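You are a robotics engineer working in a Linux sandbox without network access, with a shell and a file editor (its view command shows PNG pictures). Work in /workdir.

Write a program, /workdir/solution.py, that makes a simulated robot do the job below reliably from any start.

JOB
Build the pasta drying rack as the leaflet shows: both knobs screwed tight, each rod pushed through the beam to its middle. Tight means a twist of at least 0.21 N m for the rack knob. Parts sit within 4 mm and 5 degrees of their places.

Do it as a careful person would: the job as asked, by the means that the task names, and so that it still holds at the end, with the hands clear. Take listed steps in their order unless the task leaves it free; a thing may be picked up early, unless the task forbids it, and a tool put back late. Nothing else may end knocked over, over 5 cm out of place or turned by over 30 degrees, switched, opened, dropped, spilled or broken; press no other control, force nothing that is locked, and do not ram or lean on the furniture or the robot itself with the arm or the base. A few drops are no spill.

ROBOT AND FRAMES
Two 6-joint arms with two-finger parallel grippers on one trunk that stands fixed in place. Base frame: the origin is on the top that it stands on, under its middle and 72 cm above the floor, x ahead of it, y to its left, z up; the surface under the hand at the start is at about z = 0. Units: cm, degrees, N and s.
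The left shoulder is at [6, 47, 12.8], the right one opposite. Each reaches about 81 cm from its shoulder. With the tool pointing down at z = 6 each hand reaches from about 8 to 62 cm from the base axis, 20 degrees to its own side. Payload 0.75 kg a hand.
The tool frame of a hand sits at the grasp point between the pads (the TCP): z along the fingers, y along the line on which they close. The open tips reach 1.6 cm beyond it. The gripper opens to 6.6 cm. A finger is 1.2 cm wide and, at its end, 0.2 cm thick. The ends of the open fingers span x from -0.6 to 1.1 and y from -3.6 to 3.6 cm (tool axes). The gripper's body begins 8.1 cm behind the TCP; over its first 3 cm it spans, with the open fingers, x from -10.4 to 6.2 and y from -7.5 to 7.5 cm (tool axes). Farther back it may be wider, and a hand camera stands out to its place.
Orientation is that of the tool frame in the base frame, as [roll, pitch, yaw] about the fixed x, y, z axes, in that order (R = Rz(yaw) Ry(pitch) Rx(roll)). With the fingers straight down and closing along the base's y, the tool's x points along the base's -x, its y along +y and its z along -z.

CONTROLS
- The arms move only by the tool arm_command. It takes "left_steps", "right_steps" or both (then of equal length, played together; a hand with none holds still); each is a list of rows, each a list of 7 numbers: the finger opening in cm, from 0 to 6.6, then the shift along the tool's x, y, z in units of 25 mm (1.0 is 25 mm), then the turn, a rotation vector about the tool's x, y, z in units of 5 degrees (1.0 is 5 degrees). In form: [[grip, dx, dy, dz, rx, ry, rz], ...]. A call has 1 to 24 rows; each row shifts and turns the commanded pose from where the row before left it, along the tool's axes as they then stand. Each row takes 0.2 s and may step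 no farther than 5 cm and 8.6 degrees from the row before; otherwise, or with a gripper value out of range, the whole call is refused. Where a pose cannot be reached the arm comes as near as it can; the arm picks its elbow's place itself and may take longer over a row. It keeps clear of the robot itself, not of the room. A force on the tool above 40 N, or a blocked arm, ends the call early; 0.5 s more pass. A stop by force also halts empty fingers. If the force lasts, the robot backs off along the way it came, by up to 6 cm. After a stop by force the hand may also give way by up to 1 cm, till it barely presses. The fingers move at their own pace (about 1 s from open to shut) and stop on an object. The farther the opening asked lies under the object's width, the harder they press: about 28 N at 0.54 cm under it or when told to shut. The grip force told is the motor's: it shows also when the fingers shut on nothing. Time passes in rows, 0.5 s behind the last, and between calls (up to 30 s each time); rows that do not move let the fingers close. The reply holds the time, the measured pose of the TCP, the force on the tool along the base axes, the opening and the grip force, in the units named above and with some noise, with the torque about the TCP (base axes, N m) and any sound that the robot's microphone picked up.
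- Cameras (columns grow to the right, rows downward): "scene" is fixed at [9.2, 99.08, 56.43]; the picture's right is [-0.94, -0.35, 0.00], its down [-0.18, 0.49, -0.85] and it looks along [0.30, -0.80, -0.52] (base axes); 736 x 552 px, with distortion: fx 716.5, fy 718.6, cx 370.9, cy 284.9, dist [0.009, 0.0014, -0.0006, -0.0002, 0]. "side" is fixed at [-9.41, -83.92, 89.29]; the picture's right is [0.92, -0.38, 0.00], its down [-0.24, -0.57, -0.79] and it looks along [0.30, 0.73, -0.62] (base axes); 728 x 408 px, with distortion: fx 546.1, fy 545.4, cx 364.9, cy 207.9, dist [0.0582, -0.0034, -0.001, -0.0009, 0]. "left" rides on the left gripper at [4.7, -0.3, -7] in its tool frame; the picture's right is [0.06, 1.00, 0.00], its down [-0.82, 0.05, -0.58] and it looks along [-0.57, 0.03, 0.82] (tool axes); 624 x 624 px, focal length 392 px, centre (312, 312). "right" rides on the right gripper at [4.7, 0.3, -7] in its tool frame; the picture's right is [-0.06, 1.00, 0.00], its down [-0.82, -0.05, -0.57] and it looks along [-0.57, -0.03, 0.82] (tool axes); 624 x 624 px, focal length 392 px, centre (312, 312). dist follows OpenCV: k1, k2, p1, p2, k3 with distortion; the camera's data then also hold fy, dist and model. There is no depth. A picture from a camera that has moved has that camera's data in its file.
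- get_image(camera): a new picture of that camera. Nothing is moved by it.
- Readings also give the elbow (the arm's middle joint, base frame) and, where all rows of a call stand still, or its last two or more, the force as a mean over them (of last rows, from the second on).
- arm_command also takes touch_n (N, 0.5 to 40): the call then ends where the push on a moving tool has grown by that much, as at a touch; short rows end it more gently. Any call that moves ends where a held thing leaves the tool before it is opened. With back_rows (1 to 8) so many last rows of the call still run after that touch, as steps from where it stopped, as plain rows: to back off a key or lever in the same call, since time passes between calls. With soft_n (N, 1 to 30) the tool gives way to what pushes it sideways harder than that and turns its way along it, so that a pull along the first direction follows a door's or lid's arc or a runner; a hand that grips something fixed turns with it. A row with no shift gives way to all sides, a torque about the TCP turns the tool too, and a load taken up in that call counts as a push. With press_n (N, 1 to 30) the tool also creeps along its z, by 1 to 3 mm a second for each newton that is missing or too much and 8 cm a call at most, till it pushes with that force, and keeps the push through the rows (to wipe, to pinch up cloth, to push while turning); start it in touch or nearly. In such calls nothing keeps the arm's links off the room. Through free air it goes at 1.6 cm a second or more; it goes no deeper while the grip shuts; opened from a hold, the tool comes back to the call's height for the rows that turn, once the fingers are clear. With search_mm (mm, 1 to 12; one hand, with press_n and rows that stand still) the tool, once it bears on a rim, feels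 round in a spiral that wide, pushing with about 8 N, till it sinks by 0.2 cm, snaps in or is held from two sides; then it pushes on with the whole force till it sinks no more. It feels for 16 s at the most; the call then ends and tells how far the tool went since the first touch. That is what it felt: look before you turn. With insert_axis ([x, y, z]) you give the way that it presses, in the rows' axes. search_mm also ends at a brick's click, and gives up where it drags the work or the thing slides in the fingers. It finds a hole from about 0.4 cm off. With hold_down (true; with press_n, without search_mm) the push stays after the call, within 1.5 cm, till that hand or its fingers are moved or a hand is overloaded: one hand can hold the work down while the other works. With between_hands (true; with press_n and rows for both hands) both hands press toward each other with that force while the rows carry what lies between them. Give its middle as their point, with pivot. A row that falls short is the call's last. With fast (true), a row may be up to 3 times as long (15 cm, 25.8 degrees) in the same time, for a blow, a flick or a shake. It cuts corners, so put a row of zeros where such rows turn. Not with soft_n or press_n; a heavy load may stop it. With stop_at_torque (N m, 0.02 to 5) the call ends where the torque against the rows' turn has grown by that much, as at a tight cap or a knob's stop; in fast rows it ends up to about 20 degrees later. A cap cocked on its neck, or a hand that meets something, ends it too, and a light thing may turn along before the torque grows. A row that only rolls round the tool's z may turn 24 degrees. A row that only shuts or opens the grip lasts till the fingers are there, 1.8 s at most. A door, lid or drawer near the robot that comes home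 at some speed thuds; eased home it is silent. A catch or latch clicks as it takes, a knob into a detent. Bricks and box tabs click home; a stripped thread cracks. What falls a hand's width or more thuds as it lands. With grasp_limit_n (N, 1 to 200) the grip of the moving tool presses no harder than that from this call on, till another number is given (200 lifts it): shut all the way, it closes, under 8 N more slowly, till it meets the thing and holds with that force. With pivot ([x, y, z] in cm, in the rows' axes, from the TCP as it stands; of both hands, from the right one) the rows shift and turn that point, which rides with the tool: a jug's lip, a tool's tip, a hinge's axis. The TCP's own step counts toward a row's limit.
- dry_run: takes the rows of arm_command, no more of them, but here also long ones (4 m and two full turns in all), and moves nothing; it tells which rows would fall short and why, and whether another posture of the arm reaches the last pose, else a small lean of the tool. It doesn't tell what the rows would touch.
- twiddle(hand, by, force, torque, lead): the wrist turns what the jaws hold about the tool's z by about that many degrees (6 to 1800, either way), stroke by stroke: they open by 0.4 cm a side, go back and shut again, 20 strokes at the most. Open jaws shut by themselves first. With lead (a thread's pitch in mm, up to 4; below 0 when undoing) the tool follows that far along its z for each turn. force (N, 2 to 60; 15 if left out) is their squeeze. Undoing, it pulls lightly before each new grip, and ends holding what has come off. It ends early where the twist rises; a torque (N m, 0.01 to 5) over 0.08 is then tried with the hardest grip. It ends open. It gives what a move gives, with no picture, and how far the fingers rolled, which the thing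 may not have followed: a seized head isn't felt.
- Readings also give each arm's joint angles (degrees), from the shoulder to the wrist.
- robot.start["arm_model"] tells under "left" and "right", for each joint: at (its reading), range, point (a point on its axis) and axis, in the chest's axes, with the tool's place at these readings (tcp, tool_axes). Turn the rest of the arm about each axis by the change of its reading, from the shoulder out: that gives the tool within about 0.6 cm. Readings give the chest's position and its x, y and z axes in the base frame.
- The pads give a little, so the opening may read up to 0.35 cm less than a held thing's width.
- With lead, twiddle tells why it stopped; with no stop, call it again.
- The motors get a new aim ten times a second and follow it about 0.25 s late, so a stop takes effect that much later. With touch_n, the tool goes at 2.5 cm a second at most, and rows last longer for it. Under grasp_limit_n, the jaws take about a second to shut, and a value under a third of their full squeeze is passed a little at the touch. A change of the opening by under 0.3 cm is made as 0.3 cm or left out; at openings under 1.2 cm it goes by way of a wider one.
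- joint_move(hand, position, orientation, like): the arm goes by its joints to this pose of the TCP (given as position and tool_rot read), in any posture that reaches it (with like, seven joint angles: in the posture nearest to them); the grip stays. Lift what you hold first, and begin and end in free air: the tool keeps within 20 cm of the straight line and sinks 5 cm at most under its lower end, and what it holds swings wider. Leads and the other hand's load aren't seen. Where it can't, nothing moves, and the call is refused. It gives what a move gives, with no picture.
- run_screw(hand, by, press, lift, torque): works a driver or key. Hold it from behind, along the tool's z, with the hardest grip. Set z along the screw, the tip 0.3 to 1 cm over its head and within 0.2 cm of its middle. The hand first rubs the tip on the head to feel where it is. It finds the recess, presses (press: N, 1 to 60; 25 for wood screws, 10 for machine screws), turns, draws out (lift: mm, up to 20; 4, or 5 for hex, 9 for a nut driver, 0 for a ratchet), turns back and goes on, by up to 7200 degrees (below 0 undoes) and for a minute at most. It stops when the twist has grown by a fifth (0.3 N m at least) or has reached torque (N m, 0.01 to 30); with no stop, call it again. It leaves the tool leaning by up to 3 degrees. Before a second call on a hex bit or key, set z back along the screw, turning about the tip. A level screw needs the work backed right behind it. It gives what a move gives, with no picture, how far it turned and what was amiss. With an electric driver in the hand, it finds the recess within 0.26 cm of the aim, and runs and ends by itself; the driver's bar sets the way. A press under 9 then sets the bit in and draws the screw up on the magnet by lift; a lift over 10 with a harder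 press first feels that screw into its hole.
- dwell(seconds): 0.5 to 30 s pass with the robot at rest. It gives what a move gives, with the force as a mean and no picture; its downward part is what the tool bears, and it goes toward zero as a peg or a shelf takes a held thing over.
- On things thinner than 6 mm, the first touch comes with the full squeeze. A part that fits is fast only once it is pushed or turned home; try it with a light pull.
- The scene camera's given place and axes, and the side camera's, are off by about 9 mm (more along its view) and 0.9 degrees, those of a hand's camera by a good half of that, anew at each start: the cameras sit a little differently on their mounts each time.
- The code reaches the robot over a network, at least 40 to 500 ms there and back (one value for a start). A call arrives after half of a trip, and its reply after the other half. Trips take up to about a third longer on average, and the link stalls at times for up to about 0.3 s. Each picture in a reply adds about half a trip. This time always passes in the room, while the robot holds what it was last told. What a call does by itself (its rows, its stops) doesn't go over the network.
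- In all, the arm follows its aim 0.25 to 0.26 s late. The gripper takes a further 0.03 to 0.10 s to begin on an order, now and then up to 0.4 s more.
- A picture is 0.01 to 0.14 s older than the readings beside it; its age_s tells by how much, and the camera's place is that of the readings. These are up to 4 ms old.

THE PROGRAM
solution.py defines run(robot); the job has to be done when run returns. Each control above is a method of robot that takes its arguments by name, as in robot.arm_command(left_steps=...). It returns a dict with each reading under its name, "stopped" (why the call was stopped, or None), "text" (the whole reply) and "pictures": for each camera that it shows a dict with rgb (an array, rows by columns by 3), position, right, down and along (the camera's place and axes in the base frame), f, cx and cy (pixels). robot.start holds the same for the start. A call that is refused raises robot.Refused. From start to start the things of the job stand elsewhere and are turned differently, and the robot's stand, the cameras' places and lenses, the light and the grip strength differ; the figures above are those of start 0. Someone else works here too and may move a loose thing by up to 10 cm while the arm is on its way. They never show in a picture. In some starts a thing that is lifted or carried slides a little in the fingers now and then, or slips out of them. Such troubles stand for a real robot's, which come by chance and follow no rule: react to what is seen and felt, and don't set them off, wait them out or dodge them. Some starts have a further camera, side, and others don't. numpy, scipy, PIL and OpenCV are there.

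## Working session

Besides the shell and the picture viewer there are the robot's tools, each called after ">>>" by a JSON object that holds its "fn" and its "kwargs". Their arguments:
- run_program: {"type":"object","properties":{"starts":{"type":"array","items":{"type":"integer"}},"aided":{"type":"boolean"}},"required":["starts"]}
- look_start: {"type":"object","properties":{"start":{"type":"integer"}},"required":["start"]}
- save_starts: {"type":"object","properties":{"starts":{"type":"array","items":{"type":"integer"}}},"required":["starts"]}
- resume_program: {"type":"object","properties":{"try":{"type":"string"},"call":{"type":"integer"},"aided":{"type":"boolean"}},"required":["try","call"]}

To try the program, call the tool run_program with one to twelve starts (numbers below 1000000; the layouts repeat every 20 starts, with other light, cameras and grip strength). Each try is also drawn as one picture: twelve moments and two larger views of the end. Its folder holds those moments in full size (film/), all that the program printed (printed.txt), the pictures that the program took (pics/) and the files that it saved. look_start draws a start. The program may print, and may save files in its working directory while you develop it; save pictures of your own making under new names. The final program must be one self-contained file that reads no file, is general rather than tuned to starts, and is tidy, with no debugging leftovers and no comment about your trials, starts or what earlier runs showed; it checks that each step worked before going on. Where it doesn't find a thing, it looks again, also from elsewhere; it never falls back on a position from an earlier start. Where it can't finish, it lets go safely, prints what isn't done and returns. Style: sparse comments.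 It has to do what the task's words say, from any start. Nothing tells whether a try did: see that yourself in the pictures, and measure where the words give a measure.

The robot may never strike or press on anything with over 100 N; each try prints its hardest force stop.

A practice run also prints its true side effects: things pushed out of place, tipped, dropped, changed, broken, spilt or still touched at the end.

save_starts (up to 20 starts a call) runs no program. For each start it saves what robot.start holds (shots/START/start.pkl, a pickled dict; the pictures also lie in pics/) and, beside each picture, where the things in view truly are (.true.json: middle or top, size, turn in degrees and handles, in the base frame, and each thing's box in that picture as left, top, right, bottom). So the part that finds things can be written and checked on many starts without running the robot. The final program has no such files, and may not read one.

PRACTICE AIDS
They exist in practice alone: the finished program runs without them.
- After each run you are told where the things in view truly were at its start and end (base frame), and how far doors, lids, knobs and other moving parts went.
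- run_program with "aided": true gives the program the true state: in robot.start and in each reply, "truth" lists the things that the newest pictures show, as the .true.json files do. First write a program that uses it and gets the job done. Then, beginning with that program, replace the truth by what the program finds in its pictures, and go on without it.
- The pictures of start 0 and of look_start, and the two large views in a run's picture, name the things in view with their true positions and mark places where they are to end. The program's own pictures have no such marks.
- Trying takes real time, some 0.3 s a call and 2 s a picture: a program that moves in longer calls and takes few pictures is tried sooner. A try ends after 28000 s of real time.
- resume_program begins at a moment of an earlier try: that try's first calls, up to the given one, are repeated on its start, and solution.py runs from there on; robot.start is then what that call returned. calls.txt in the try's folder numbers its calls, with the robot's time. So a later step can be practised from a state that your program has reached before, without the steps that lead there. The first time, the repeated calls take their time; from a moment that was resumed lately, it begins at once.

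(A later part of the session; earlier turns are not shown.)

```bash
cd /workdir; cat src/d_arm.py src/d_planning.py
```

```text
# Arms

SAG = np.array([0, 0.58, 0.45, 1.4, 0.6, 0])


class Arm:
    """One arm. Its poses are true ones: the readings corrected by the joints' biases, found by calibration."""

    def __init__(self, cell, name):
        self.cell, self.name = cell, name
        start = cell.reading
        model, picture = start["arm_model"][name], start["pictures"][name]
        self.used = [0, 1, 3, 4, 5, 6]
        shoulder, elbow, wrist = np.array(model["point"])[[1, 3, 5]]
        self.shoulder = shoulder + start["chest position"]
        self.lengths = norm([elbow - shoulder, wrist - elbow, model["tcp"] - wrist], axis=1)
        self.signs = np.array([model["axis"][0][2], 1, 1] * 2).round()
        self.signs[5] = self.signs[0]
        self.limits = np.array(model["range"])[self.used]
        upper = rot(-Z * self.signs[0] * model["at"][0]) @ (elbow - shoulder)
        self.crook = np.degrees(np.arctan2(upper[0], upper[2])) - model["at"][1]
        self.bias, self.offset, self.calibrated, self.casts = np.zeros(6), np.zeros(3), False, []
        self.refresh()
        self.grip, self.command, self.adrift, self.blocked = min(6.6, self.width), self.tool, True, False
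        axes = square(np.column_stack([picture["right"], picture["down"], picture["along"]]))
        self.mount = self.given_mount = inv(self.tool) @ pose(axes, picture["position"])
        # A joint comes to rest off its aim by its sag, less its frictional play along the way it moved.
        # Both grow with the weight on it; lag holds what is left of the two, learnt from each move.
        self.lag = np.tile([0, 0.17], (6, 1))
        self.lag_doubt = np.tile(np.diag([0.3, 0.1]) ** 2, (6, 1, 1))

    def refresh(self):
        """Takes in the readings; joint angles and tool pose together are finer than either."""
        read = {key: self.cell.reading[f"{self.name}_{key}"]
                for key in ("joint angles", "tool_rot", "position", "width", "force", "wrist_torque")}
        q = np.array(read["joint angles"])[self.used] * self.signs
        told = pose(Rotation.from_euler("xyz", read["tool_rot"], degrees=True).as_matrix(), read["position"])
        misses = np.array([untwist(M) for M in inv(told) @ self.tool_at(q + np.eye(7, 6, -1) * 0.1, 0)]) * np.repeat([4, 1], 3)
        slopes = (misses[1:] - misses[0]) / 0.1
        self.read_joints = q - np.linalg.solve(slopes @ slopes.T + np.eye(6), slopes @ misses[0])
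        self.joints = self.read_joints + self.bias
        self.tool = self.tool_at(self.joints)
        self.width, self.force, self.torque = read["width"], norm(read["force"]), self.tool[:3, 2] @ read["wrist_torque"]

    @property
    def pose(self):
        return self.tool

    def links(self, q, offset=None):
        """Elbow, wrist and tool pose, for one posture or an array of them."""
        q = np.moveaxis(np.asarray(q, float), -1, 0)
        plane = spin(2, q[0])
        elbow = self.shoulder + (self.offset if offset is None else offset)
        elbow = elbow + self.lengths[0] * (plane @ spin(1, q[1] + self.crook))[..., 2]
        fore = plane @ spin(1, q[1] + q[2])
        wrist = elbow + self.lengths[1] * fore[..., 2]
        tool = np.zeros(wrist.shape[:-1] + (4, 4))
        tool[..., :3, :3] = fore @ spin(2, q[3]) @ spin(1, q[4]) @ spin(2, q[5])
        tool[..., :3, 3] = wrist + self.lengths[2] * tool[..., :3, 2]
        tool[..., 3, 3] = 1
        return elbow, wrist, tool

    def tool_at(self, q, offset=None):
        return self.links(q, offset)[2]

    def posture(self, tool, slack=0):
        """The joint angles for a tool pose, elbow up and wrist bent; None where it is out of reach."""
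        upper, fore, hand = self.lengths
        wrist = tool[:3, 3] - hand * tool[:3, 2] - self.shoulder - self.offset
        far = norm(wrist)
        if not 12 < far < upper + fore - 0.02:
            return None
        lean = angle(Z, wrist) - np.degrees(np.arccos((upper ** 2 + far ** 2 - fore ** 2) / (2 * upper * far)))
        bend = 180 - np.degrees(np.arccos((upper ** 2 + fore ** 2 - far ** 2) / (2 * upper * fore)))
        R = (spin(2, heading(wrist)) @ spin(1, lean + bend)).T @ tool[:3, :3]
        q = np.array([heading(wrist), lean - self.crook, bend + self.crook,
                      heading(R[:, 2]), angle(Z, R[:, 2]), heading([-R[2, 0], R[2, 1]])])
        return q if self.slack(q) > slack else None

    def slack(self, q):
        """Degrees to spare before a joint limit, a straight or folded arm, or a wrist over the shoulder."""
        outreach = self.lengths[:2] @ np.sin(np.radians([q[1] + self.crook, q[1] + q[2]]))
        q = q - self.bias
        return min(np.min(q - self.limits[:, 0]) - 3, np.min(self.limits[:, 1] - q) - 3,
                   q[4] - 14, q[2] - self.crook - 12, 157 - q[2], 2 * outreach - 10)

    def burden(self, q):
        """The arm's weight on each joint, in units of a 30 cm lever."""
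        elbow, _, tool = self.links(q[..., None, :] + np.eye(7, 6, -1))
        height = (tool @ [0, 0, -10, 1])[..., 2] + elbow[..., 2] / 2
        return np.degrees(height[..., :1] - height[..., 1:]) / 30

    def look(self):
        picture = self.cell.picture(self.name)
        if len(self.casts) < 9:
            self.casts.append(colour_cast(picture["rgb"]))
        return View(self, picture)

    def send(self, rows, **options):
        for first in range(0, len(rows), 24):
            steps, began = np.round(rows[first:first + 24], 5), self.cell.reading["t"]
            reply = self.cell.call("arm_command", **{self.name + "_steps": steps.tolist()}, **options)
            for row in steps:
                self.command = self.command @ twist(row[1:] * np.repeat([2.5, 5], 3))
            measured = self.tool_at(self.read_joints, 0)
            cut_short = reply["t"] - began < 0.2 * len(steps) + 0.35 or norm((measured - self.command)[:3, 3]) > 4
            self.blocked = bool(reply["stopped"]) or self.force > 24
            if reply["stopped"] or cut_short:
                note("  stop", self.name, cut_short, reply["t"] - began, len(steps), (measured - self.command)[:3, 3])
                self.command, self.adrift = measured, True
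            self.cell.check_hold(self)
            if self.blocked or cut_short:
                return True
        return False

    def anchor(self, lift=0):
        """Rows count from the commanded pose, which a stop leaves unknown: this sets it anew."""
        aim = shift(lift * Z) @ self.tool_at(self.read_joints - SAG * self.burden(self.joints), 0)
        with contextlib.suppress(self.cell.robot.Refused):
            self.cell.call("joint_move", hand=self.name, position=aim[:3, 3].tolist(),
                           orientation=Rotation.from_matrix(aim[:3, :3]).as_euler("xyz", degrees=True).tolist(),
                           like=self.cell.reading[self.name + "_joint angles"])
            self.command, self.adrift, self.lag[:, 0] = aim, False, 0
        note("  anchor", self.name, not self.adrift, untwist(inv(aim) @ self.tool_at(self.read_joints, 0)))

    def drive(self, path, free=True, rest=0):
        """Through these postures, one a row, with the joints' sag and play allowed for."""
        before, burden = self.joints, self.burden(path)
        way = np.tanh(np.diff([before, *path], axis=0) * len(path) / 0.04)
        sag, play = SAG * burden, 0.3 * np.abs(burden)
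        aims = path - self.bias - sag - self.lag[:, 0] + way * (play + self.lag[:, 1])
        rows, last = [], self.command
        for goal in self.tool_at(aims, 0):
            x = untwist(inv(last) @ goal)
            count = int(max(norm(x[:3]) / 4.9, norm(x[3:]) / 8.5)) + 1
            for after in [blend(last, goal, (k + 1) / count) for k in range(count)]:
                rows.append([self.grip, *untwist(inv(last) @ after) / np.repeat([2.5, 5], 3)])
                last = after
        stopped = self.send(rows + [[self.grip] + [0] * 6] * rest)
        self.lag_doubt += np.diag(np.square([0.04, 0.01] + np.array([0.01, 0.002]) * min(np.abs(self.joints - before).max(), 25)))
        if free and not stopped:
            went = self.joints - ([before] * 5 + list(path))[-6]
            ways = np.where(np.abs(went) > 0.05, np.sign(went), way[-1].round())
            self.learn_lag(self.read_joints - aims[-1] - sag[-1] + ways * play[-1], ways)
        return stopped

    def learn_lag(self, offsets, ways):
        for j in np.flatnonzero(ways):
            slope, doubt = np.array([1, -ways[j]]), self.lag_doubt[j]
            gain = doubt @ slope / (slope @ doubt @ slope + 0.08 ** 2)
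            self.lag[j] += gain * np.clip(offsets[j] - slope @ self.lag[j], -1, 1)
            doubt -= np.outer(gain, slope @ doubt)
        self.lag[:, 1] = np.clip(self.lag[:, 1], 0, 0.6)
        self.adrift |= np.abs(self.lag[:, 0]).max() > 1.2

    def line(self, goal, speed):
        x = untwist(inv(self.tool) @ goal)
        count = int(max(norm(x[:3]) / speed, norm(x[3:]) / (3 * speed))) + 1
        return [blend(self.tool, goal, (k + 1) / count) for k in range(count)]

    def trace(self, tools, free=True, rest=0):
        """Through these poses. A way meant to be free is taken back if something blocks it."""
        path = [self.posture(tool, -7) for tool in tools]
        if any(q is None for q in path) or np.abs(np.diff([self.joints] + path, axis=0)).max() > 60:
            raise Trouble(f"the {self.name} arm cannot reach {tools[-1][:3, 3].round()}")
        before = self.joints
        blocked = self.drive(np.array(path), free, rest)
        if blocked and free:
            note("  blocked", self.force, untwist(inv(tools[-1]) @ self.tool))
            self.drive(np.linspace(self.joints, before, 6)[1:], False)
            raise Trouble(f"something blocks the {self.name} hand")
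        return blocked

    def move(self, goal, speed=1.5, **options):
        """Straight to a pose, by at most speed cm a row."""
        return self.trace(self.line(goal, speed), **options)

    def withdraw(self):
        """Back along the fingers, as far as the reach allows."""
        tools = list(itertools.takewhile(lambda tool: self.posture(tool, -3) is not None, self.line(self.tool @ shift(-5 * Z), 0.9)))
        if tools:
            self.trace(tools, False)

    def follow(self, path):
        """Along straight lines in joint space."""
        postures = []
        for a, b in zip([self.joints] + path, path):
            ends = self.tool_at(np.linspace(a, b, 9))
            count = int(max(np.abs(b - a).max() / 6, norm(np.diff(ends[:, :3, 3], axis=0), axis=1).sum() / 3)) + 2
            s = np.arange(1, count + 1) / count
            postures += list(a + np.outer(s - 0.1 * np.sin(2 * np.pi * s), b - a))
        return self.drive(np.array(postures))

    def settle(self, goal, point=(0, 0, 0), within=0.08, tries=6):
        """Nudges the hand till a point of the tool's frame is where it would be at the goal."""
        for _ in range(tries):
            if norm(apply(goal, point) - apply(self.tool, point)) < within and norm(untwist(inv(goal) @ self.tool)[3:]) < 0.5:
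                return True
            self.trace(self.line(goal, 0.5), rest=2)
        return False

    def roll(self, degrees, step, rest=0, **options):
        count = int(np.ceil(abs(degrees) / step))
        return self.send([[self.grip, 0, 0, 0, 0, 0, degrees / count / 5]] * count + [[self.grip] + [0] * 6] * rest, **options)

    def jaws(self, opening, squeeze=200):
        if opening != self.grip:
            self.grip = opening
            self.send([[opening, 0, 0, 0, 0, 0, 0]], grasp_limit_n=squeeze)
            self.lag_doubt[:, 0, 0] += 0.1 ** 2


def calibrate(arms, sightings, base):
    """Joint biases, camera mounts and the base's place, from where the cameras stood relative to the base."""
    start = base.pose
    spreads = np.r_[20, 20, 40, ([1, 0.6, 0.6, 3, 3, 4] + [0.5, 0.5, 0.8, 0.6, 0.6, 0.6] + [0.1] * 3) * len(arms)]

    def unpack(x):
        return dict(zip(arms, x[3:].reshape(-1, 15))), start @ twist([x[0], x[1], 0, 0, 0, x[2]])

    def residuals(x):
        own, place = unpack(x)
        out = [x / spreads]
        for view, seen, whiten in sightings:
            a = own[view.arm]
            camera = view.arm.tool_at(view.joints + a[:6], a[12:]) @ view.arm.given_mount @ twist(a[6:12])
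            out.append(whiten @ untwist(inv(place @ seen) @ camera))
        return np.concatenate(out)

    x = np.concatenate([np.zeros(3)] + [np.r_[arm.bias, untwist(inv(arm.given_mount) @ arm.mount), arm.offset] for arm in arms])
    for _ in range(6):
        r = residuals(x)
        misses = norm(r[len(x):].reshape(-1, 6), axis=1)
        weight = np.r_[np.ones(len(x)), np.repeat(1 / np.hypot(1, misses / 4), 6)]
        slopes = np.array([residuals(x + step) - r for step in np.eye(len(x)) * 1e-3]).T / 1e-3
        x -= np.linalg.lstsq(slopes * weight[:, None], r * weight)[0]
    own, base.pose = unpack(x)
    for arm, a in own.items():
        arm.bias, arm.mount, arm.offset = a[:6], arm.given_mount @ twist(a[6:12]), a[12:]
        arm.refresh()
    return misses


# Keeping clear. Arms and loads are balls (x, y, z, radius); everything else is boxes.

FINGER_BALLS = np.array([[0.0, 0.1, 1.35, 0.25], [0.6, 0.1, 1.35, 0.25], [-0.2, 0.4, 0.3, 0.4], [0.7, 0.4, 0.3, 0.4],
                         [-0.5, 0.9, -1.3, 0.8], [0.7, 0.9, -1.3, 0.8], [-0.9, 1.6, -3.3, 1.3], [0.8, 1.6, -3.3, 1.3],
                         [-0.9, 2.0, -5.3, 1.5], [0.8, 2.0, -5.3, 1.5]])
HAND_BALLS = np.array([[0, y, -7.4, 1.9] for y in (-6, -3, 0, 3, 6)] +
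                      [[0, 0, -10.5, 3.7], [0, 0, -14, 3.4], [0, 0, -17, 3.3],
                       [-8.2, 0, -11.6, 3.1], [-4.8, 0, -11.6, 2.2], [5.0, 0, -7.8, 1.6]])


def box_distance(M, half, balls):
    d = np.abs(apply(inv(M), balls[..., :3])) - half
    return norm(np.maximum(d, 0), axis=-1) + np.minimum(d.max(-1), 0) - balls[..., 3]


def ball_distance(a, b):
    return (norm(a[..., :, None, :3] - b[..., None, :, :3], axis=-1) - a[..., :, None, 3] - b[..., None, :, 3]).min((-1, -2))


def part_balls(part):
    k = np.argmax(part.half)
    radius = np.sort(part.half)[1] * (1.0 if part.kind in ("rod", "knob") else 1.3)
    reach = part.half[k] - radius
    along = np.linspace(-reach, reach + STUD_LENGTH * (part.kind == "post"), int(reach) + 1)
    return np.c_[np.outer(along, np.eye(3)[k]), np.full(len(along), radius)]


def moved(M, balls):
    centres = np.einsum("...ij,nj->...ni", M[..., :3, :3], balls[:, :3]) + M[..., None, :3, 3]
    return np.concatenate([centres, np.broadcast_to(balls[:, 3:], centres.shape[:-1] + (1,))], -1)


def hand_balls(opening):
    finger = FINGER_BALLS + [0, opening / 2, 0, 0]
    return np.vstack([finger, finger * [1, -1, 1, 1], HAND_BALLS])


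def link_balls(a, b):
    centres = a[..., None, :] + np.linspace(0, 1, 7)[:, None] * (b - a)[..., None, :]
    return np.concatenate([centres, np.full(centres.shape[:-1] + (1,), 3.4)], -1)


class Room:
    """What is known to stand on the table, and ways for the arms between it."""

    def __init__(self, arms):
        self.arms, self.parts, self.fixtures = arms, [], {}
        self.random = np.random.default_rng(0)
        self.fixtures["mast"] = (shift(-2, 0, 30), np.array([6, 4.5, 30]))
        self.set_bounds(47, 100, -18)
        self.feet = np.array([[*arm.shoulder[:2], z, 8.7] for arm in arms for z in (2, 6, 10)])

    def set_bounds(self, back, left, right):
        """The leaflet leans behind the parts, and other things stand to their right."""
        self.fixtures["leaflet"] = (pose(rot(-45 * Y), (back, left - 100, 0)) @ shift(-30 * Z), np.array([60, 100, 30]))
        self.fixtures["others"] = (shift(45, right - 40, 0), np.array([27, 40, 11]))

    def load(self, arm):
        return [part for part in self.parts if part.holder is arm]

    def balls(self, arm, q, opening=None, skip=()):
        elbow, wrist, tool = arm.links(q)
        hand = [hand_balls(arm.width if opening is None else opening)]
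        hand += [moved(part.place, part_balls(part)) for part in self.load(arm) if part not in skip]
        return moved(tool, np.vstack(hand)), link_balls(elbow, wrist), link_balls(arm.shoulder + 0 * elbow, elbow)

    def clearance(self, arm, q, opening=None, skip=()):
        """The least gap around the arm and its load, for one posture or an array of them."""
        hand, fore, upper = self.balls(arm, q, opening, skip)
        body = np.concatenate([hand, fore], -2)
        boxes = [box for name, box in self.fixtures.items() if name not in skip]
        boxes += [part.box for part in self.parts if part.holder not in self.arms and part not in skip]
        gaps = [box_distance(M, half, body).min(-1) for M, half in boxes]
        gaps += [ball_distance(hand, upper), ball_distance(hand, self.feet), (body[..., 2] - body[..., 3]).min(-1)]
        for other in self.arms:
            if other is not arm and other not in skip:
                gaps.append(ball_distance(body, np.vstack(self.balls(other, other.joints, None, skip))) - 1)
        return np.min(gaps, 0)

    def route(self, arm, goal, skip=(), margin=2.5):
        """Postures that lead to the goal in straight, clear legs."""
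        start = arm.joints
        ends = [(q, self.clearance(arm, q, skip=skip)) for q in (start, goal)]

        def clear(a, b):
            qs = np.linspace(a, b, int(np.abs(b - a).max() / 2) + 2)
            need = np.min([gap - 0.3 + 0.1 * np.abs(qs - q).max(1) for q, gap in ends], 0)
            return np.all(self.clearance(arm, qs, skip=skip) > np.minimum(need, margin))

        if clear(start, goal):
            return [goal]
        trees, best = [[[start]], [[goal]]], []
        for k in range(900):
            spread = np.array([1, 1, 1, 1.5, 1.2, 1.5]) * min(10 + k / 5, 40)
            via = start + self.random.random() * (goal - start) + self.random.normal(size=6) * spread
            if arm.slack(via) < 3 or self.clearance(arm, via, skip=skip) < margin:
                continue
            legs = [next((path + [via] for path in sorted(tree, key=lambda p: norm(p[-1] - via) + 30 * len(p))[:3]
                          if clear(path[-1], via)), None) for tree in trees]
            if all(legs):
                best.append(legs[0] + legs[1][-2::-1])
                if len(best) == 5:
                    break
            else:
                for tree, leg in zip(trees, legs):
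                    tree += [leg] if leg else []
        if not best:
            raise Trouble(f"no clear way for the {arm.name} arm")
        return min(best, key=lambda path: norm(np.diff(path, axis=0), axis=1).sum())[1:]

    def fits(self, arm, tools, gap, opening=None, skip=()):
        """Whether the arm can go through these poses, which lie close together."""
        path = []
        for tool in tools:
            path.append(arm.posture(tool))
            if path[-1] is None or np.abs(path[-1] - path[-2:][0]).max() > 35:
                return False
        return self.clearance(arm, np.array(path), opening, skip).min() > gap

    def travel(self, arm, tool, skip=()):
        goal = arm.posture(tool, -3)
        for lift in (0, 0, 5) if goal is not None else ():
            if arm.adrift and (lift or self.clearance(arm, arm.joints) > 1):
                arm.anchor(lift)
            if not arm.follow(self.route(arm, goal, skip)) and norm((arm.tool - tool)[:3, 3]) < 2.5:
                return
            arm.adrift = True
            if arm.blocked:
                break
        raise Trouble(f"the {arm.name} arm did not get to {tool[:3, 3].round()}")

    def viewpoints(self, arm, target, distance, direction, stray):
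        """Postures, with their lines of sight, in which the camera sees the target past the fingers."""
        sight = rot(-17 * Y) @ Z
        for k in range(300):
            along = rot(self.random.normal(size=3) * stray * k / 580) @ unit(np.asarray(direction, float))
            R = rot(along * self.random.uniform(-180, 180)) @ swing(sight, along)
            q = arm.posture(pose(R, target - distance * along - R @ arm.mount[:3, 3]), 7)
            if q is not None:
                yield q, along

    def vantage(self, arm, points, distance, direction, stray=50):
        """A tool pose from which the camera looks about that way, with as many of the points in sight as can be."""
        points = np.reshape(points, (-1, 3))

        def cost(option):
            seen = apply(inv(arm.tool_at(option[0]) @ arm.mount), points)
            right, down = seen[:, :2].T / seen[:, 2]
            hidden = (np.maximum(np.abs(right), np.abs(down)) > 0.74) | (down > -0.27) & (np.abs(right) > 0.27)
            return angle(option[1], direction) + 0.06 * norm(option[0] - arm.joints) + 50 * hidden.mean()

        for q, _ in sorted(self.viewpoints(arm, points.mean(0), distance, direction, stray), key=cost):
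            if self.clearance(arm, q) > 3:
                return arm.tool_at(q)
        raise Trouble(f"the {arm.name} camera finds no place to look from")
```

```bash
cd /workdir; cat src/a_geometry.py src/b_shapes.py src/c_vision.py src/c_zfinding.py
```

```text
"""Builds the pasta drying rack: posts, beam, knobs, rods. Lengths in cm, angles in degrees."""
import contextlib
import itertools

import cv2
import numpy as np
from scipy.linalg import block_diag
from scipy.spatial.transform import Rotation

X, Y, Z = np.eye(3)
DOWN = np.diag([-1.0, 1.0, -1.0])
inv = np.linalg.inv
norm = np.linalg.norm


class Trouble(Exception):
    """A step did not work and may be tried again."""


def unit(v):
    return v / np.maximum(norm(v, axis=-1, keepdims=True), 1e-9)


def rot(vector):
    return cv2.Rodrigues(np.radians(np.asarray(vector, float)))[0]


def turn_of(R):
    return Rotation.from_matrix(R).as_rotvec(degrees=True)


def pose(R=None, p=(0, 0, 0)):
    M = np.eye(4)
    M[:3, :3] = np.eye(3) if R is None else R
    M[:3, 3] = p
    return M


def shift(*p):
    return pose(None, np.ravel(p))


def twist(x):
    return pose(rot(x[3:]), x[:3])


def untwist(M):
    return np.r_[M[:3, 3], turn_of(M[:3, :3])]


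def apply(M, P):
    return np.asarray(P) @ M[:3, :3].T + M[:3, 3]


def blend(A, B, s):
    return pose(rot(s * turn_of(B[:3, :3] @ A[:3, :3].T)) @ A[:3, :3], A[:3, 3] + s * (B - A)[:3, 3])


def square(R):
    u, _, v = np.linalg.svd(R)
    return u @ v


def heading(v):
    return np.degrees(np.arctan2(v[1], v[0]))


def angle(a, b):
    return np.degrees(np.arctan2(norm(np.cross(a, b)), np.dot(a, b)))


def swing(a, b):
    """The least rotation that takes one direction to another."""
    return rot(unit(np.cross(a, b)) * angle(a, b))


def about(point, R):
    return pose(R, point - R @ point)


def spin(axis, degrees):
    """Rotation matrices about a base axis, for an array of angles."""
    a = np.radians(degrees)
    i, j = (axis + 1) % 3, (axis + 2) % 3
    R = np.zeros(np.shape(a) + (3, 3))
    R[..., axis, axis] = 1
    R[..., i, i] = R[..., j, j] = np.cos(a)
    R[..., j, i] = np.sin(a)
    R[..., i, j] = -np.sin(a)
    return R


# Outlines. A row holds: point, tangent, the normals of the two faces that meet, rounding, kind.

WOOD, SOCKET, HOLE, RED, PLAIN = range(5)


def edge(a, b, rounding, n1, n2, kind, step=0.4):
    count = max(4, int(norm(b - a) / step))
    points = a + np.outer((np.arange(count) + 0.5) / count, b - a)
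    return np.hstack([points, np.tile(np.r_[unit(b - a), n1, n2, rounding, kind], (count, 1))])


def box_outline(size, rounding, centre=(0, 0, 0)):
    half, axes, rows = np.array(size) / 2 - rounding, np.eye(3), []
    for k, s, t in itertools.product(range(3), (-1, 1), (-1, 1)):
        n1, n2 = s * axes[k - 1], t * axes[k - 2]
        middle, along = centre + half * (n1 + n2), half * axes[k]
        rows.append(edge(middle - along, middle + along, rounding, n1, n2, WOOD, 0.4 if half[k] > 3 else 0.2))
    return np.vstack(rows)


def socket_outline(centre):
    rows = []
    for n in (X, -X, Y, -Y):
        middle, along = centre - n * 1.33 - Z * 0.2, np.cross(n, Z) * 0.9
        rows.append(edge(middle - along, middle + along, 0.2, Z, n, SOCKET, 0.15))
    return np.vstack(rows)


def ring(centre, axis, radius, kind, rounding=0.0, count=16):
    u = unit(np.cross(axis, [0.3, 0.5, 0.8]))
    a = np.arange(count) * 2 * np.pi / count
    out = np.outer(np.cos(a), u) + np.outer(np.sin(a), np.cross(axis, u))
    return np.hstack([centre + radius * out, np.cross(axis, out), np.tile(axis, (count, 1)),
                      -out if kind == HOLE else out, np.tile([rounding, kind], (count, 1))])


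def cylinder_outline(a, b, radius, kind, step=0.4):
    return np.vstack([edge(a, b, radius, 0 * X, 0 * X, kind, step), edge(b, a, radius, 0 * X, 0 * X, kind, step)])


def placed(M, rows):
    return np.hstack([apply(M, rows[:, :3]), rows[:, 3:12] @ np.kron(np.eye(3), M[:3, :3].T), rows[:, 12:]])


def contour(rows, eye):
    """The outline's points as seen from eye, their outward normals, and which of them show."""
    point, tangent, n1, n2, rounding, kind = rows[:, :3], rows[:, 3:6], rows[:, 6:9], rows[:, 9:12], rows[:, 12], rows[:, 13]
    sight = unit(eye - point)
    out = unit(np.cross(tangent, sight))
    out[np.sum(out * (n2 + n1 * (kind != HOLE)[:, None]), 1) < 0] *= -1
    face1, face2 = np.sum(sight * n1, 1), np.sum(sight * n2, 1)
    shows = (np.sum(out * n1, 1) > -0.01) & (np.sum(out * n2, 1) > -0.01)
    shows = np.where(kind == HOLE, face1 > 0.72, shows)
    shows &= (kind != SOCKET) | (face1 > 0.3) & (face2 < -0.1)
    return point + rounding[:, None] * out, out, shows


SOCKET_Y, SOCKET_DEPTH = 14.0, 2.1
POST_LENGTH, STUD_LENGTH = 22.0, 3.9
HOLE_YS = 3.6 * np.arange(-3, 4)
ROD_LENGTH = 24.0

SIZES = {"base": (11, 32, 2.6), "beam": (2.8, 32, 2.8), "post": (2.2, 2.2, POST_LENGTH),
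         "rod": (ROD_LENGTH, 1, 1), "knob": (3, 3, 2.4)}
OUTLINES = {
    "base": np.vstack([box_outline(SIZES["base"], 0.4)] +
                      [socket_outline(s * SOCKET_Y * Y + 1.3 * Z) for s in (-1, 1)]),
    "beam": np.vstack([box_outline(SIZES["beam"], 0.2)] +
                      [ring(s * SOCKET_Y * Y + 1.29 * n, n, 0.365, HOLE) for s in (-1, 1) for n in (Z, -Z)] +
                      [ring(y * Y + 1.285 * n, n, 0.535, HOLE) for y in HOLE_YS for n in (X, -X)]),
    "post": box_outline(SIZES["post"], 0.15),
    "rod": np.vstack([cylinder_outline(-11.8 * X, 11.8 * X, 0.5, WOOD)] +
                     [ring(11.9 * n, n, 0.4, WOOD, 0.1, 24) for n in (X, -X)]),
    "knob": np.vstack([ring(0.84 * Z, Z, 1.09, RED, 0.38, 48), ring(-0.08 * Z, -Z, 1.09, RED, 0.38, 48),
                       cylinder_outline(-0.08 * Z, 0.84 * Z, 1.47, RED, 0.2)]),
}


class Part:
    """A rigid part. Its place is kept in the frame of its holder: an arm, another part, or none."""

    def __init__(self, kind, place):
        self.kind, self.place, self.holder = kind, place, None
        self.half, self.outline = np.array(SIZES[kind]) / 2, OUTLINES[kind]

    @property
    def pose(self):
        return self.holder.pose @ self.place if self.holder else self.place

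    @pose.setter
    def pose(self, M):
        self.place = inv(self.holder.pose) @ M if self.holder else M

    @property
    def box(self):
        stud = Z * STUD_LENGTH / 2 * (self.kind == "post")
        return self.pose @ shift(stud), self.half + stud

    @property
    def spine(self):
        """Points along its length."""
        return apply(self.pose, np.outer(np.linspace(-1, 1, 5), self.half * np.eye(3)[np.argmax(self.half)]))

    @property
    def ghost(self):
        """Last known in mid-air, with nothing to hold it."""
        return not self.holder and self.place[2, 3] > 6

    @property
    def astray(self):
        """Not lying at the height at which its kind is laid out."""
        return np.abs(self.spine[:, 2] - LEVELS[self.kind][0]).max() > 0.35

    def hand_to(self, holder):
        M = self.pose
        self.holder = holder
        self.pose = M

    def lines_up(self, eye, points):
        """Which points of its own frame are seen behind this part, and which against it."""
        ray = points - eye
        ray[np.abs(ray) < 1e-9] = 1e-9
        t = (np.array([-1, 1])[:, None, None] * (self.half + 0.1) - eye) / ray
        enter, leave = t.min(0).max(1), t.max(0).min(1)
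        hit, nearer = (enter < leave) & (leave > 0), enter < 1 - 0.3 / norm(ray, axis=1)
        return hit & nearer, hit & ~nearer


# Seeing

# One finger as the hand camera sees it, in the tool's frame with y counted from its pad.
FINGER = np.array([[0.8, 0, 1.65], [-0.2, 0, 1.65], [-2.2, 0.5, -5.5], [-2.2, 0.5, -9],
                   [-2.2, 12, -9], [1.4, 12, -2.4], [1.4, 3.0, -2.4], [0.8, 0.2, 1.65]])


def sample(image, pixels):
    pixels = pixels.astype(np.float32)
    return cv2.remap(image, pixels[..., 0], pixels[..., 1], cv2.INTER_LINEAR)


def colour_cast(rgb):
    """The camera's tint, read off the grey table."""
    colours = cv2.GaussianBlur(rgb.astype(np.float32), (0, 0), 2)[::4, ::4].reshape(-1, 3)
    colours = colours[(colours.min(1) > 70) & (colours.max(1) < 215)]
    tints, cast = colours / colours.mean(1, keepdims=True), np.ones(3)
    for window in (0.14, 0.07, 0.03):
        cast = np.median(np.vstack([cast, tints[norm(tints - cast, axis=1) < window]]), 0)
    return cast


def woodiness(red, green, blue):
    """From 0 to 1. Overexposed wood loses its warmth but outshines what is around it; brown wood is redder."""
    glare = cv2.morphologyEx(green, cv2.MORPH_TOPHAT, np.ones((21, 21))) * np.clip((green - 185) / 25, 0, 1)
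    warmth = (red - blue) / (red + blue + 20) + np.interp(red, [120, 200, 225, 250], [-0.13, -0.06, -0.05, 0.03]) + glare / 400
    hue = (red - green) / np.maximum(red - blue, 1)
    return (np.clip(warmth / 0.14, 0, 1) * np.clip((0.62 - hue) / 0.06 + np.maximum(green - 195, 0), 0, 1)).astype(np.float32)


class View:
    """One picture of a hand camera."""

    def __init__(self, arm, picture):
        self.arm, self.joints, self.rgb = arm, arm.read_joints, picture["rgb"]
        self.tool, self.width, self.pose = arm.tool, arm.width, arm.tool @ arm.mount
        self.focus, self.centre = picture["f"], np.array([picture["cx"], picture["cy"]]) - 0.5
        unclipped = np.clip((255 - self.rgb.max(2, keepdims=True)) / 15, 0, 1)
        cast = 1 + (np.median(arm.casts, 0) - 1) * unclipped
        self.colour = cv2.GaussianBlur((self.rgb / cast).astype(np.float32), (0, 0), 0.7)
        red, green, blue = cv2.split(self.colour)
        self.grey, self.red = (red + green + blue) / 3, (red - green) / (red + green + 20)
        self.wood = woodiness(red, green, blue)
        self.free = self.clear_of_fingers(arm)

    def clear_of_fingers(self, arm):
        free = np.ones(self.grey.shape, np.uint8)
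        for side in (-1, 1):
            corners = self.project(apply(arm.tool, (FINGER + Y * arm.width / 2) * [1, side, 1]))
            cv2.fillPoly(free, [corners.round().astype(np.int32)], 0)
        margin = 9 if arm.calibrated else 41
        return cv2.erode(free, np.ones((margin, margin), np.uint8)).astype(np.float32)

    def pixels(self, P):
        return self.focus * P[..., :2] / np.maximum(P[..., 2:], 0.5) + self.centre

    def project(self, points):
        return self.pixels(apply(inv(self.pose), points))

    def rays(self, pixels):
        flat = (np.asarray(pixels, float) - self.centre) / self.focus
        return unit(np.concatenate([flat, np.ones_like(flat[..., :1])], -1) @ self.pose[:3, :3].T)

    def seek(self, pixels, normals, kinds, reach):
        """Offsets along the normals to the picture's edges; where one is sharp, where blurred, where one could be."""
        offsets = np.arange(-reach - 3, reach + 3.01, 0.5)
        grid = pixels[:, None] + normals[:, None] * offsets[:, None]
        across = normals[:, None, ::-1] * [1, -1]

        def profile(image):
            return sum(sample(image, grid + k * across) for k in (-1, 0, 1)) / 3

        def fall(values, span=3):
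            return np.roll(values, span, 1) - np.roll(values, -span, 1)

        colour, wood = profile(self.colour), profile(self.wood)
        shade = fall(np.log(colour.mean(2) + 20))
        shadowed = 0.8 * np.minimum(np.abs(shade), 0.45) * np.roll(wood, 3, 1)
        coarse = np.select([kinds[:, None] == kind for kind in (WOOD, RED, PLAIN)],
                           [fall(wood) + shadowed, 2.5 * fall(profile(self.red)), 2 * np.abs(shade)], 1.5 * shade)
        free = sample(self.free, grid) > 0.99
        free &= np.roll(free, 6, 1) & np.roll(free, -6, 1) & (np.abs(offsets) <= reach)
        rows = np.arange(len(pixels))
        k = np.argmax(coarse * free * np.exp(-0.5 * (offsets / (0.8 * reach)) ** 2), 1)
        open_view = free[:, len(offsets) // 2]
        found = open_view & free[rows, k] & (coarse[rows, k] > 0.2)
        close, step = found & (np.abs(offsets[k]) <= 1.5), fall(colour, 4)[rows, k]
        fine = np.sum(fall(colour, 2) * (step - 0.9 * step.mean(1, keepdims=True))[:, None], 2)
        k = np.argmax(np.where(np.abs(np.arange(len(offsets)) - k[:, None]) <= 3, fine, -1e9), 1)
        k = np.clip(k, 1, len(offsets) - 2)
        before, peak, after = (fine[rows, k + d] for d in (-1, 0, 1))
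        found &= (peak > before) & (peak >= after)
        offsets = offsets[k] + 0.25 * (before - after) / np.where(found, before - 2 * peak + after, -1)
        return offsets, found, close & ~found, open_view

    def relative(self, part):
        """The part's pose in the camera's frame."""
        return inv(self.arm.mount) @ part.place if part.holder is self.arm else inv(self.pose) @ part.pose

    def edges_of(self, part, others, reach):
        """The part's outline rows with an edge point, these points, their normals, and the counts blurred and sought."""
        M = self.relative(part)
        points, out, shows = contour(part.outline, inv(M)[:3, 3])
        P, kinds = apply(M, points), part.outline[:, 13].copy()
        shows &= (P[:, 2] > 2) & np.all(np.abs(self.pixels(P) - self.centre) < self.centre - 3, 1)
        if not shows.any():
            return part.outline[:0], P[:0, :2], P[:0, :2], 0, 0
        for other in others:
            if other is not part:
                back = inv(self.relative(other))
                behind, against = other.lines_up(back[:3, 3], apply(back, P))
                shows &= ~behind
                kinds[against & (kinds == WOOD)] = PLAIN
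        rows, P, out, kinds = part.outline[shows], P[shows], out[shows] @ M[:3, :3].T, kinds[shows]
        if not len(rows):
            return rows, P[:, :2], P[:, :2], 0, 0
        pixels = self.pixels(P)
        normals = unit(self.pixels(P + 0.01 * rows[:, 3:6] @ M[:3, :3].T) - pixels)[:, ::-1] * [1, -1]
        normals[np.sum((self.pixels(P + 0.01 * out) - pixels) * normals, 1) < 0] *= -1
        stride = np.maximum(8 / P[:, 2:], 1)
        offsets, found, blurred, open_view = self.seek(pixels, normals * stride, kinds, reach)
        found &= (kinds != PLAIN) | (reach < 9) | (part.holder is self.arm)
        due = open_view & (kinds != PLAIN) & (kinds != HOLE)
        targets = pixels + normals * stride * offsets[:, None]
        return rows[found], targets[found], (normals / stride)[found], np.sum(blurred & due), np.sum(due | found)


def misfit(view, part, rows, targets, normals):
    """Distances of the outline from its edge points, and their slopes for a twist of part and camera."""
    M = view.relative(part)
    points = contour(rows, inv(M)[:3, 3])[0]
    P = apply(M, points)
    depth = np.maximum(P[:, 2:], 0.5)
    slope = view.focus / depth * np.c_[normals, -np.sum(normals * P[:, :2] / depth, 1)]
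    local = slope @ M[:3, :3]
    return (np.sum((view.pixels(P) - targets) * normals, 1), np.c_[local, np.radians(np.cross(points, local))],
            -np.c_[slope, np.radians(np.cross(P, slope))] * (part.holder is not view.arm))


FIXED = (1e-4,) * 6
STEADY = (0.04,) * 3 + (0.06,) * 3


def spread_about(frame, part, spread):
    """The covariance, in the part's frame, of shifts and turns that are independent in another frame."""
    M = inv(part.pose) @ frame
    carry = np.kron(np.eye(2), M[:3, :3])
    carry[:3, 3:] = np.radians(np.cross(M[:3, 3], M[:3, :3].T).T)
    return carry @ np.diag(np.square(spread)) @ carry.T


class Fit:
    """Moves parts and cameras, each within its spread, till the outlines lie on the pictures' edges."""

    def __init__(self, views, spreads, others=(), reaches=(12, 8, 5, 3, 3)):
        parts = [thing for thing in spreads if thing not in views]
        things = parts + list(views)
        priors = [thing.pose for thing in things]
        spreads = [spreads.get(thing, STEADY) for thing in things]
        weights = block_diag(*[inv(s if np.ndim(s) == 2 else np.diag(np.square(s))) for s in spreads])
        others = list(dict.fromkeys([*parts, *others]))
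        members = [(i, member) for i, part in enumerate(parts) for member in others
                   if member is part or member.holder is part and member not in parts and member.kind != "rod"]
        for reach in reaches:
            found = [(i, j, member, *view.edges_of(member, others, reach))
                     for i, member in members for j, view in enumerate(views, len(parts))]
            found = [entry for entry in found if entry[-1]]
            for scale in np.array([0.8, 0.4, 0.25, 0.17]) * reach:
                drift = np.concatenate([untwist(inv(prior) @ thing.pose) for prior, thing in zip(priors, things)])
                hessian, gradient = weights.copy(), weights @ drift
                self.matched, self.tally = {p: [p.outline[:0]] for p in others}, {p: np.zeros(2) for p in others}
                for i, j, member, rows, targets, normals, blurred, sought in found:
                    own = rows if member is parts[i] else placed(member.place, rows)
                    error, *slopes = misfit(things[j], parts[i], own, targets, normals)
                    slopes, block = np.hstack(slopes), np.r_[6 * i:6 * i + 6, 6 * j:6 * j + 6]
                    weight = 1 / (1 + (error / scale) ** 2) ** 2 / (1 + scale ** 2)
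                    hessian[np.ix_(block, block)] += slopes.T @ (slopes * weight[:, None])
                    gradient[block] += slopes.T @ (weight * error)
                    self.matched[member].append(rows[np.abs(error) < 1.0])
                    self.tally[member] += np.sum(np.abs(error) < 1.2) + blurred, sought
                steps = np.linalg.solve(hessian, -gradient).reshape(-1, 6)
                for thing, M in [(thing, thing.pose @ twist(x)) for thing, x in zip(things, steps)]:
                    thing.pose = M
        self.matched = {p: np.vstack(rows) for p, rows in self.matched.items()}
        covariance = inv(hessian)
        self.covariance = {thing: covariance[6 * i:6 * i + 6, 6 * i:6 * i + 6] for i, thing in enumerate(things)}

    def share(self, part):
        return self.tally[part][0] / max(self.tally[part][1], 30)

    def doubt(self, part):
        return np.sqrt(np.diag(self.covariance[part]))


# Finding parts: the pictures are laid flat on the table and searched for each part's footprint.

CELL = 0.25
GROUND = np.stack(np.meshgrid(np.arange(-3, 60, CELL), np.arange(-44, 76, CELL), indexing="ij"), -1)
CORNERS = np.array(list(itertools.product((-1, 1), repeat=3)))
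RESTING = {"base": rot(-90 * Z), "beam": rot(-90 * Z), "post": rot(90 * Y), "rod": np.eye(3), "knob": np.eye(3)}
# The height at which each kind is laid out, then those at which it may lie after a fall.
LEVELS = {"base": (1.3,), "beam": (1.4, 2.7, 4), "post": (1.1, 2.4, 3.7), "rod": (1.7, 0.5, 3), "knob": (1.2, 2.4, 3.8)}


def plan_view(views, kind, known, height):
    """From -0.5 (table) to 0.5 (the part's colour); 0 where the table is hidden."""
    points = np.dstack([GROUND, np.full(GROUND.shape[:2], height)])
    total, weights = 0, 1e-12
    for view in views:
        free = view.free.copy()
        for part in known:
            corners = np.clip(view.pixels(apply(view.relative(part), CORNERS * (part.half + 0.25))), -2e4, 2e4)
            cv2.fillConvexPoly(free, cv2.convexHull(corners.round().astype(np.int32)), 0)
        sight, pixels = view.pose[:3, 3] - points, view.project(points)
        weight = sight[..., 2] ** 6 / norm(sight, axis=-1) ** 8 * (sample(free, pixels) > 0.99)
        colour = np.clip(view.red * 5 - 0.9, 0, 1) if kind == "knob" else view.wood
        total, weights = total + weight * (sample(colour, pixels) - 0.5), weights + weight
    return (total / weights).astype(np.float32)


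def footprint(kind, yaw):
    length, width, height = np.abs(RESTING[kind] @ SIZES[kind])
    gap, count = 0.2 * height + 0.15, int((length / 2 + 3) / CELL)
    cells = np.stack(np.meshgrid(*[np.arange(-count, count + 1) * CELL] * 2, indexing="ij"), -1)
    along, across = np.moveaxis(np.abs(cells @ spin(2, yaw)[:2, :2]), -1, 0) - [[[length / 2]], [[width / 2]]]
    inside = (along < -0.2) & (across < -0.15)
    sides = (along < 0) & (across > gap) & (across < gap + 0.8)
    ends = (across < 0) & (along > gap) & (along < gap + 1.2)
    return (inside / inside.sum() - 0.65 * sides / sides.sum() - 0.35 * ends / ends.sum()).astype(np.float32)


def candidates(views, kind, known, height, least=0.4, most=20):
    """Parts of that kind where the pictures suggest one, the likeliest first."""
    plan = plan_view(views, kind, known, height)
    yaws = np.arange(-90, 90, 180 if kind == "knob" else 2.5)
    scores = np.array([cv2.filter2D(plan, -1, footprint(kind, yaw), borderType=cv2.BORDER_CONSTANT) for yaw in yaws])
    best, which = scores.max(0), scores.argmax(0)
    R = RESTING[kind]
    for _ in range(most):
        cell = np.unravel_index(best.argmax(), best.shape)
        if best[cell] < least:
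            return
        turn = spin(2, yaws[which[cell]] + 180 * (kind in ("base", "beam") and yaws[which[cell]] < 0))
        part = Part(kind, pose(turn @ R, (*GROUND[cell], height)))
        best[np.all(np.abs((GROUND - GROUND[cell]) @ turn[:2, :2]) < np.abs(R @ part.half)[:2] + 1.2, -1)] = 0
        yield part


def stud_evidence(views, post, others):
    """Above zero where the pictures show the stud at the post's +z end, below zero for the other end."""
    evidence = 0
    for view, end in itertools.product(views, (1, -1)):
        M = view.relative(post)
        axis = apply(M, np.outer(np.linspace(12, 14.5, 10), end * Z))
        across = unit(np.cross(axis, M[:3, 2]))
        pixels = view.pixels(axis[:, None] + across[:, None] * np.linspace(-0.7, 0.7, 15)[:, None])
        backs = [(other, inv(view.relative(other))) for other in others if other is not post]
        hidden = any(other.lines_up(back[:3, 3], apply(back, axis))[0].any() for other, back in backs)
        if not hidden and axis[:, 2].min() > 2 and sample(view.free, pixels).min() > 0.99:
            grey = np.log(sample(view.grey, pixels) + 20)
            evidence += end * (min(np.median(np.abs(np.diff(grey[:, 2:-2], 2)).sum(1)), 0.45) - 0.15)
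    return evidence
```

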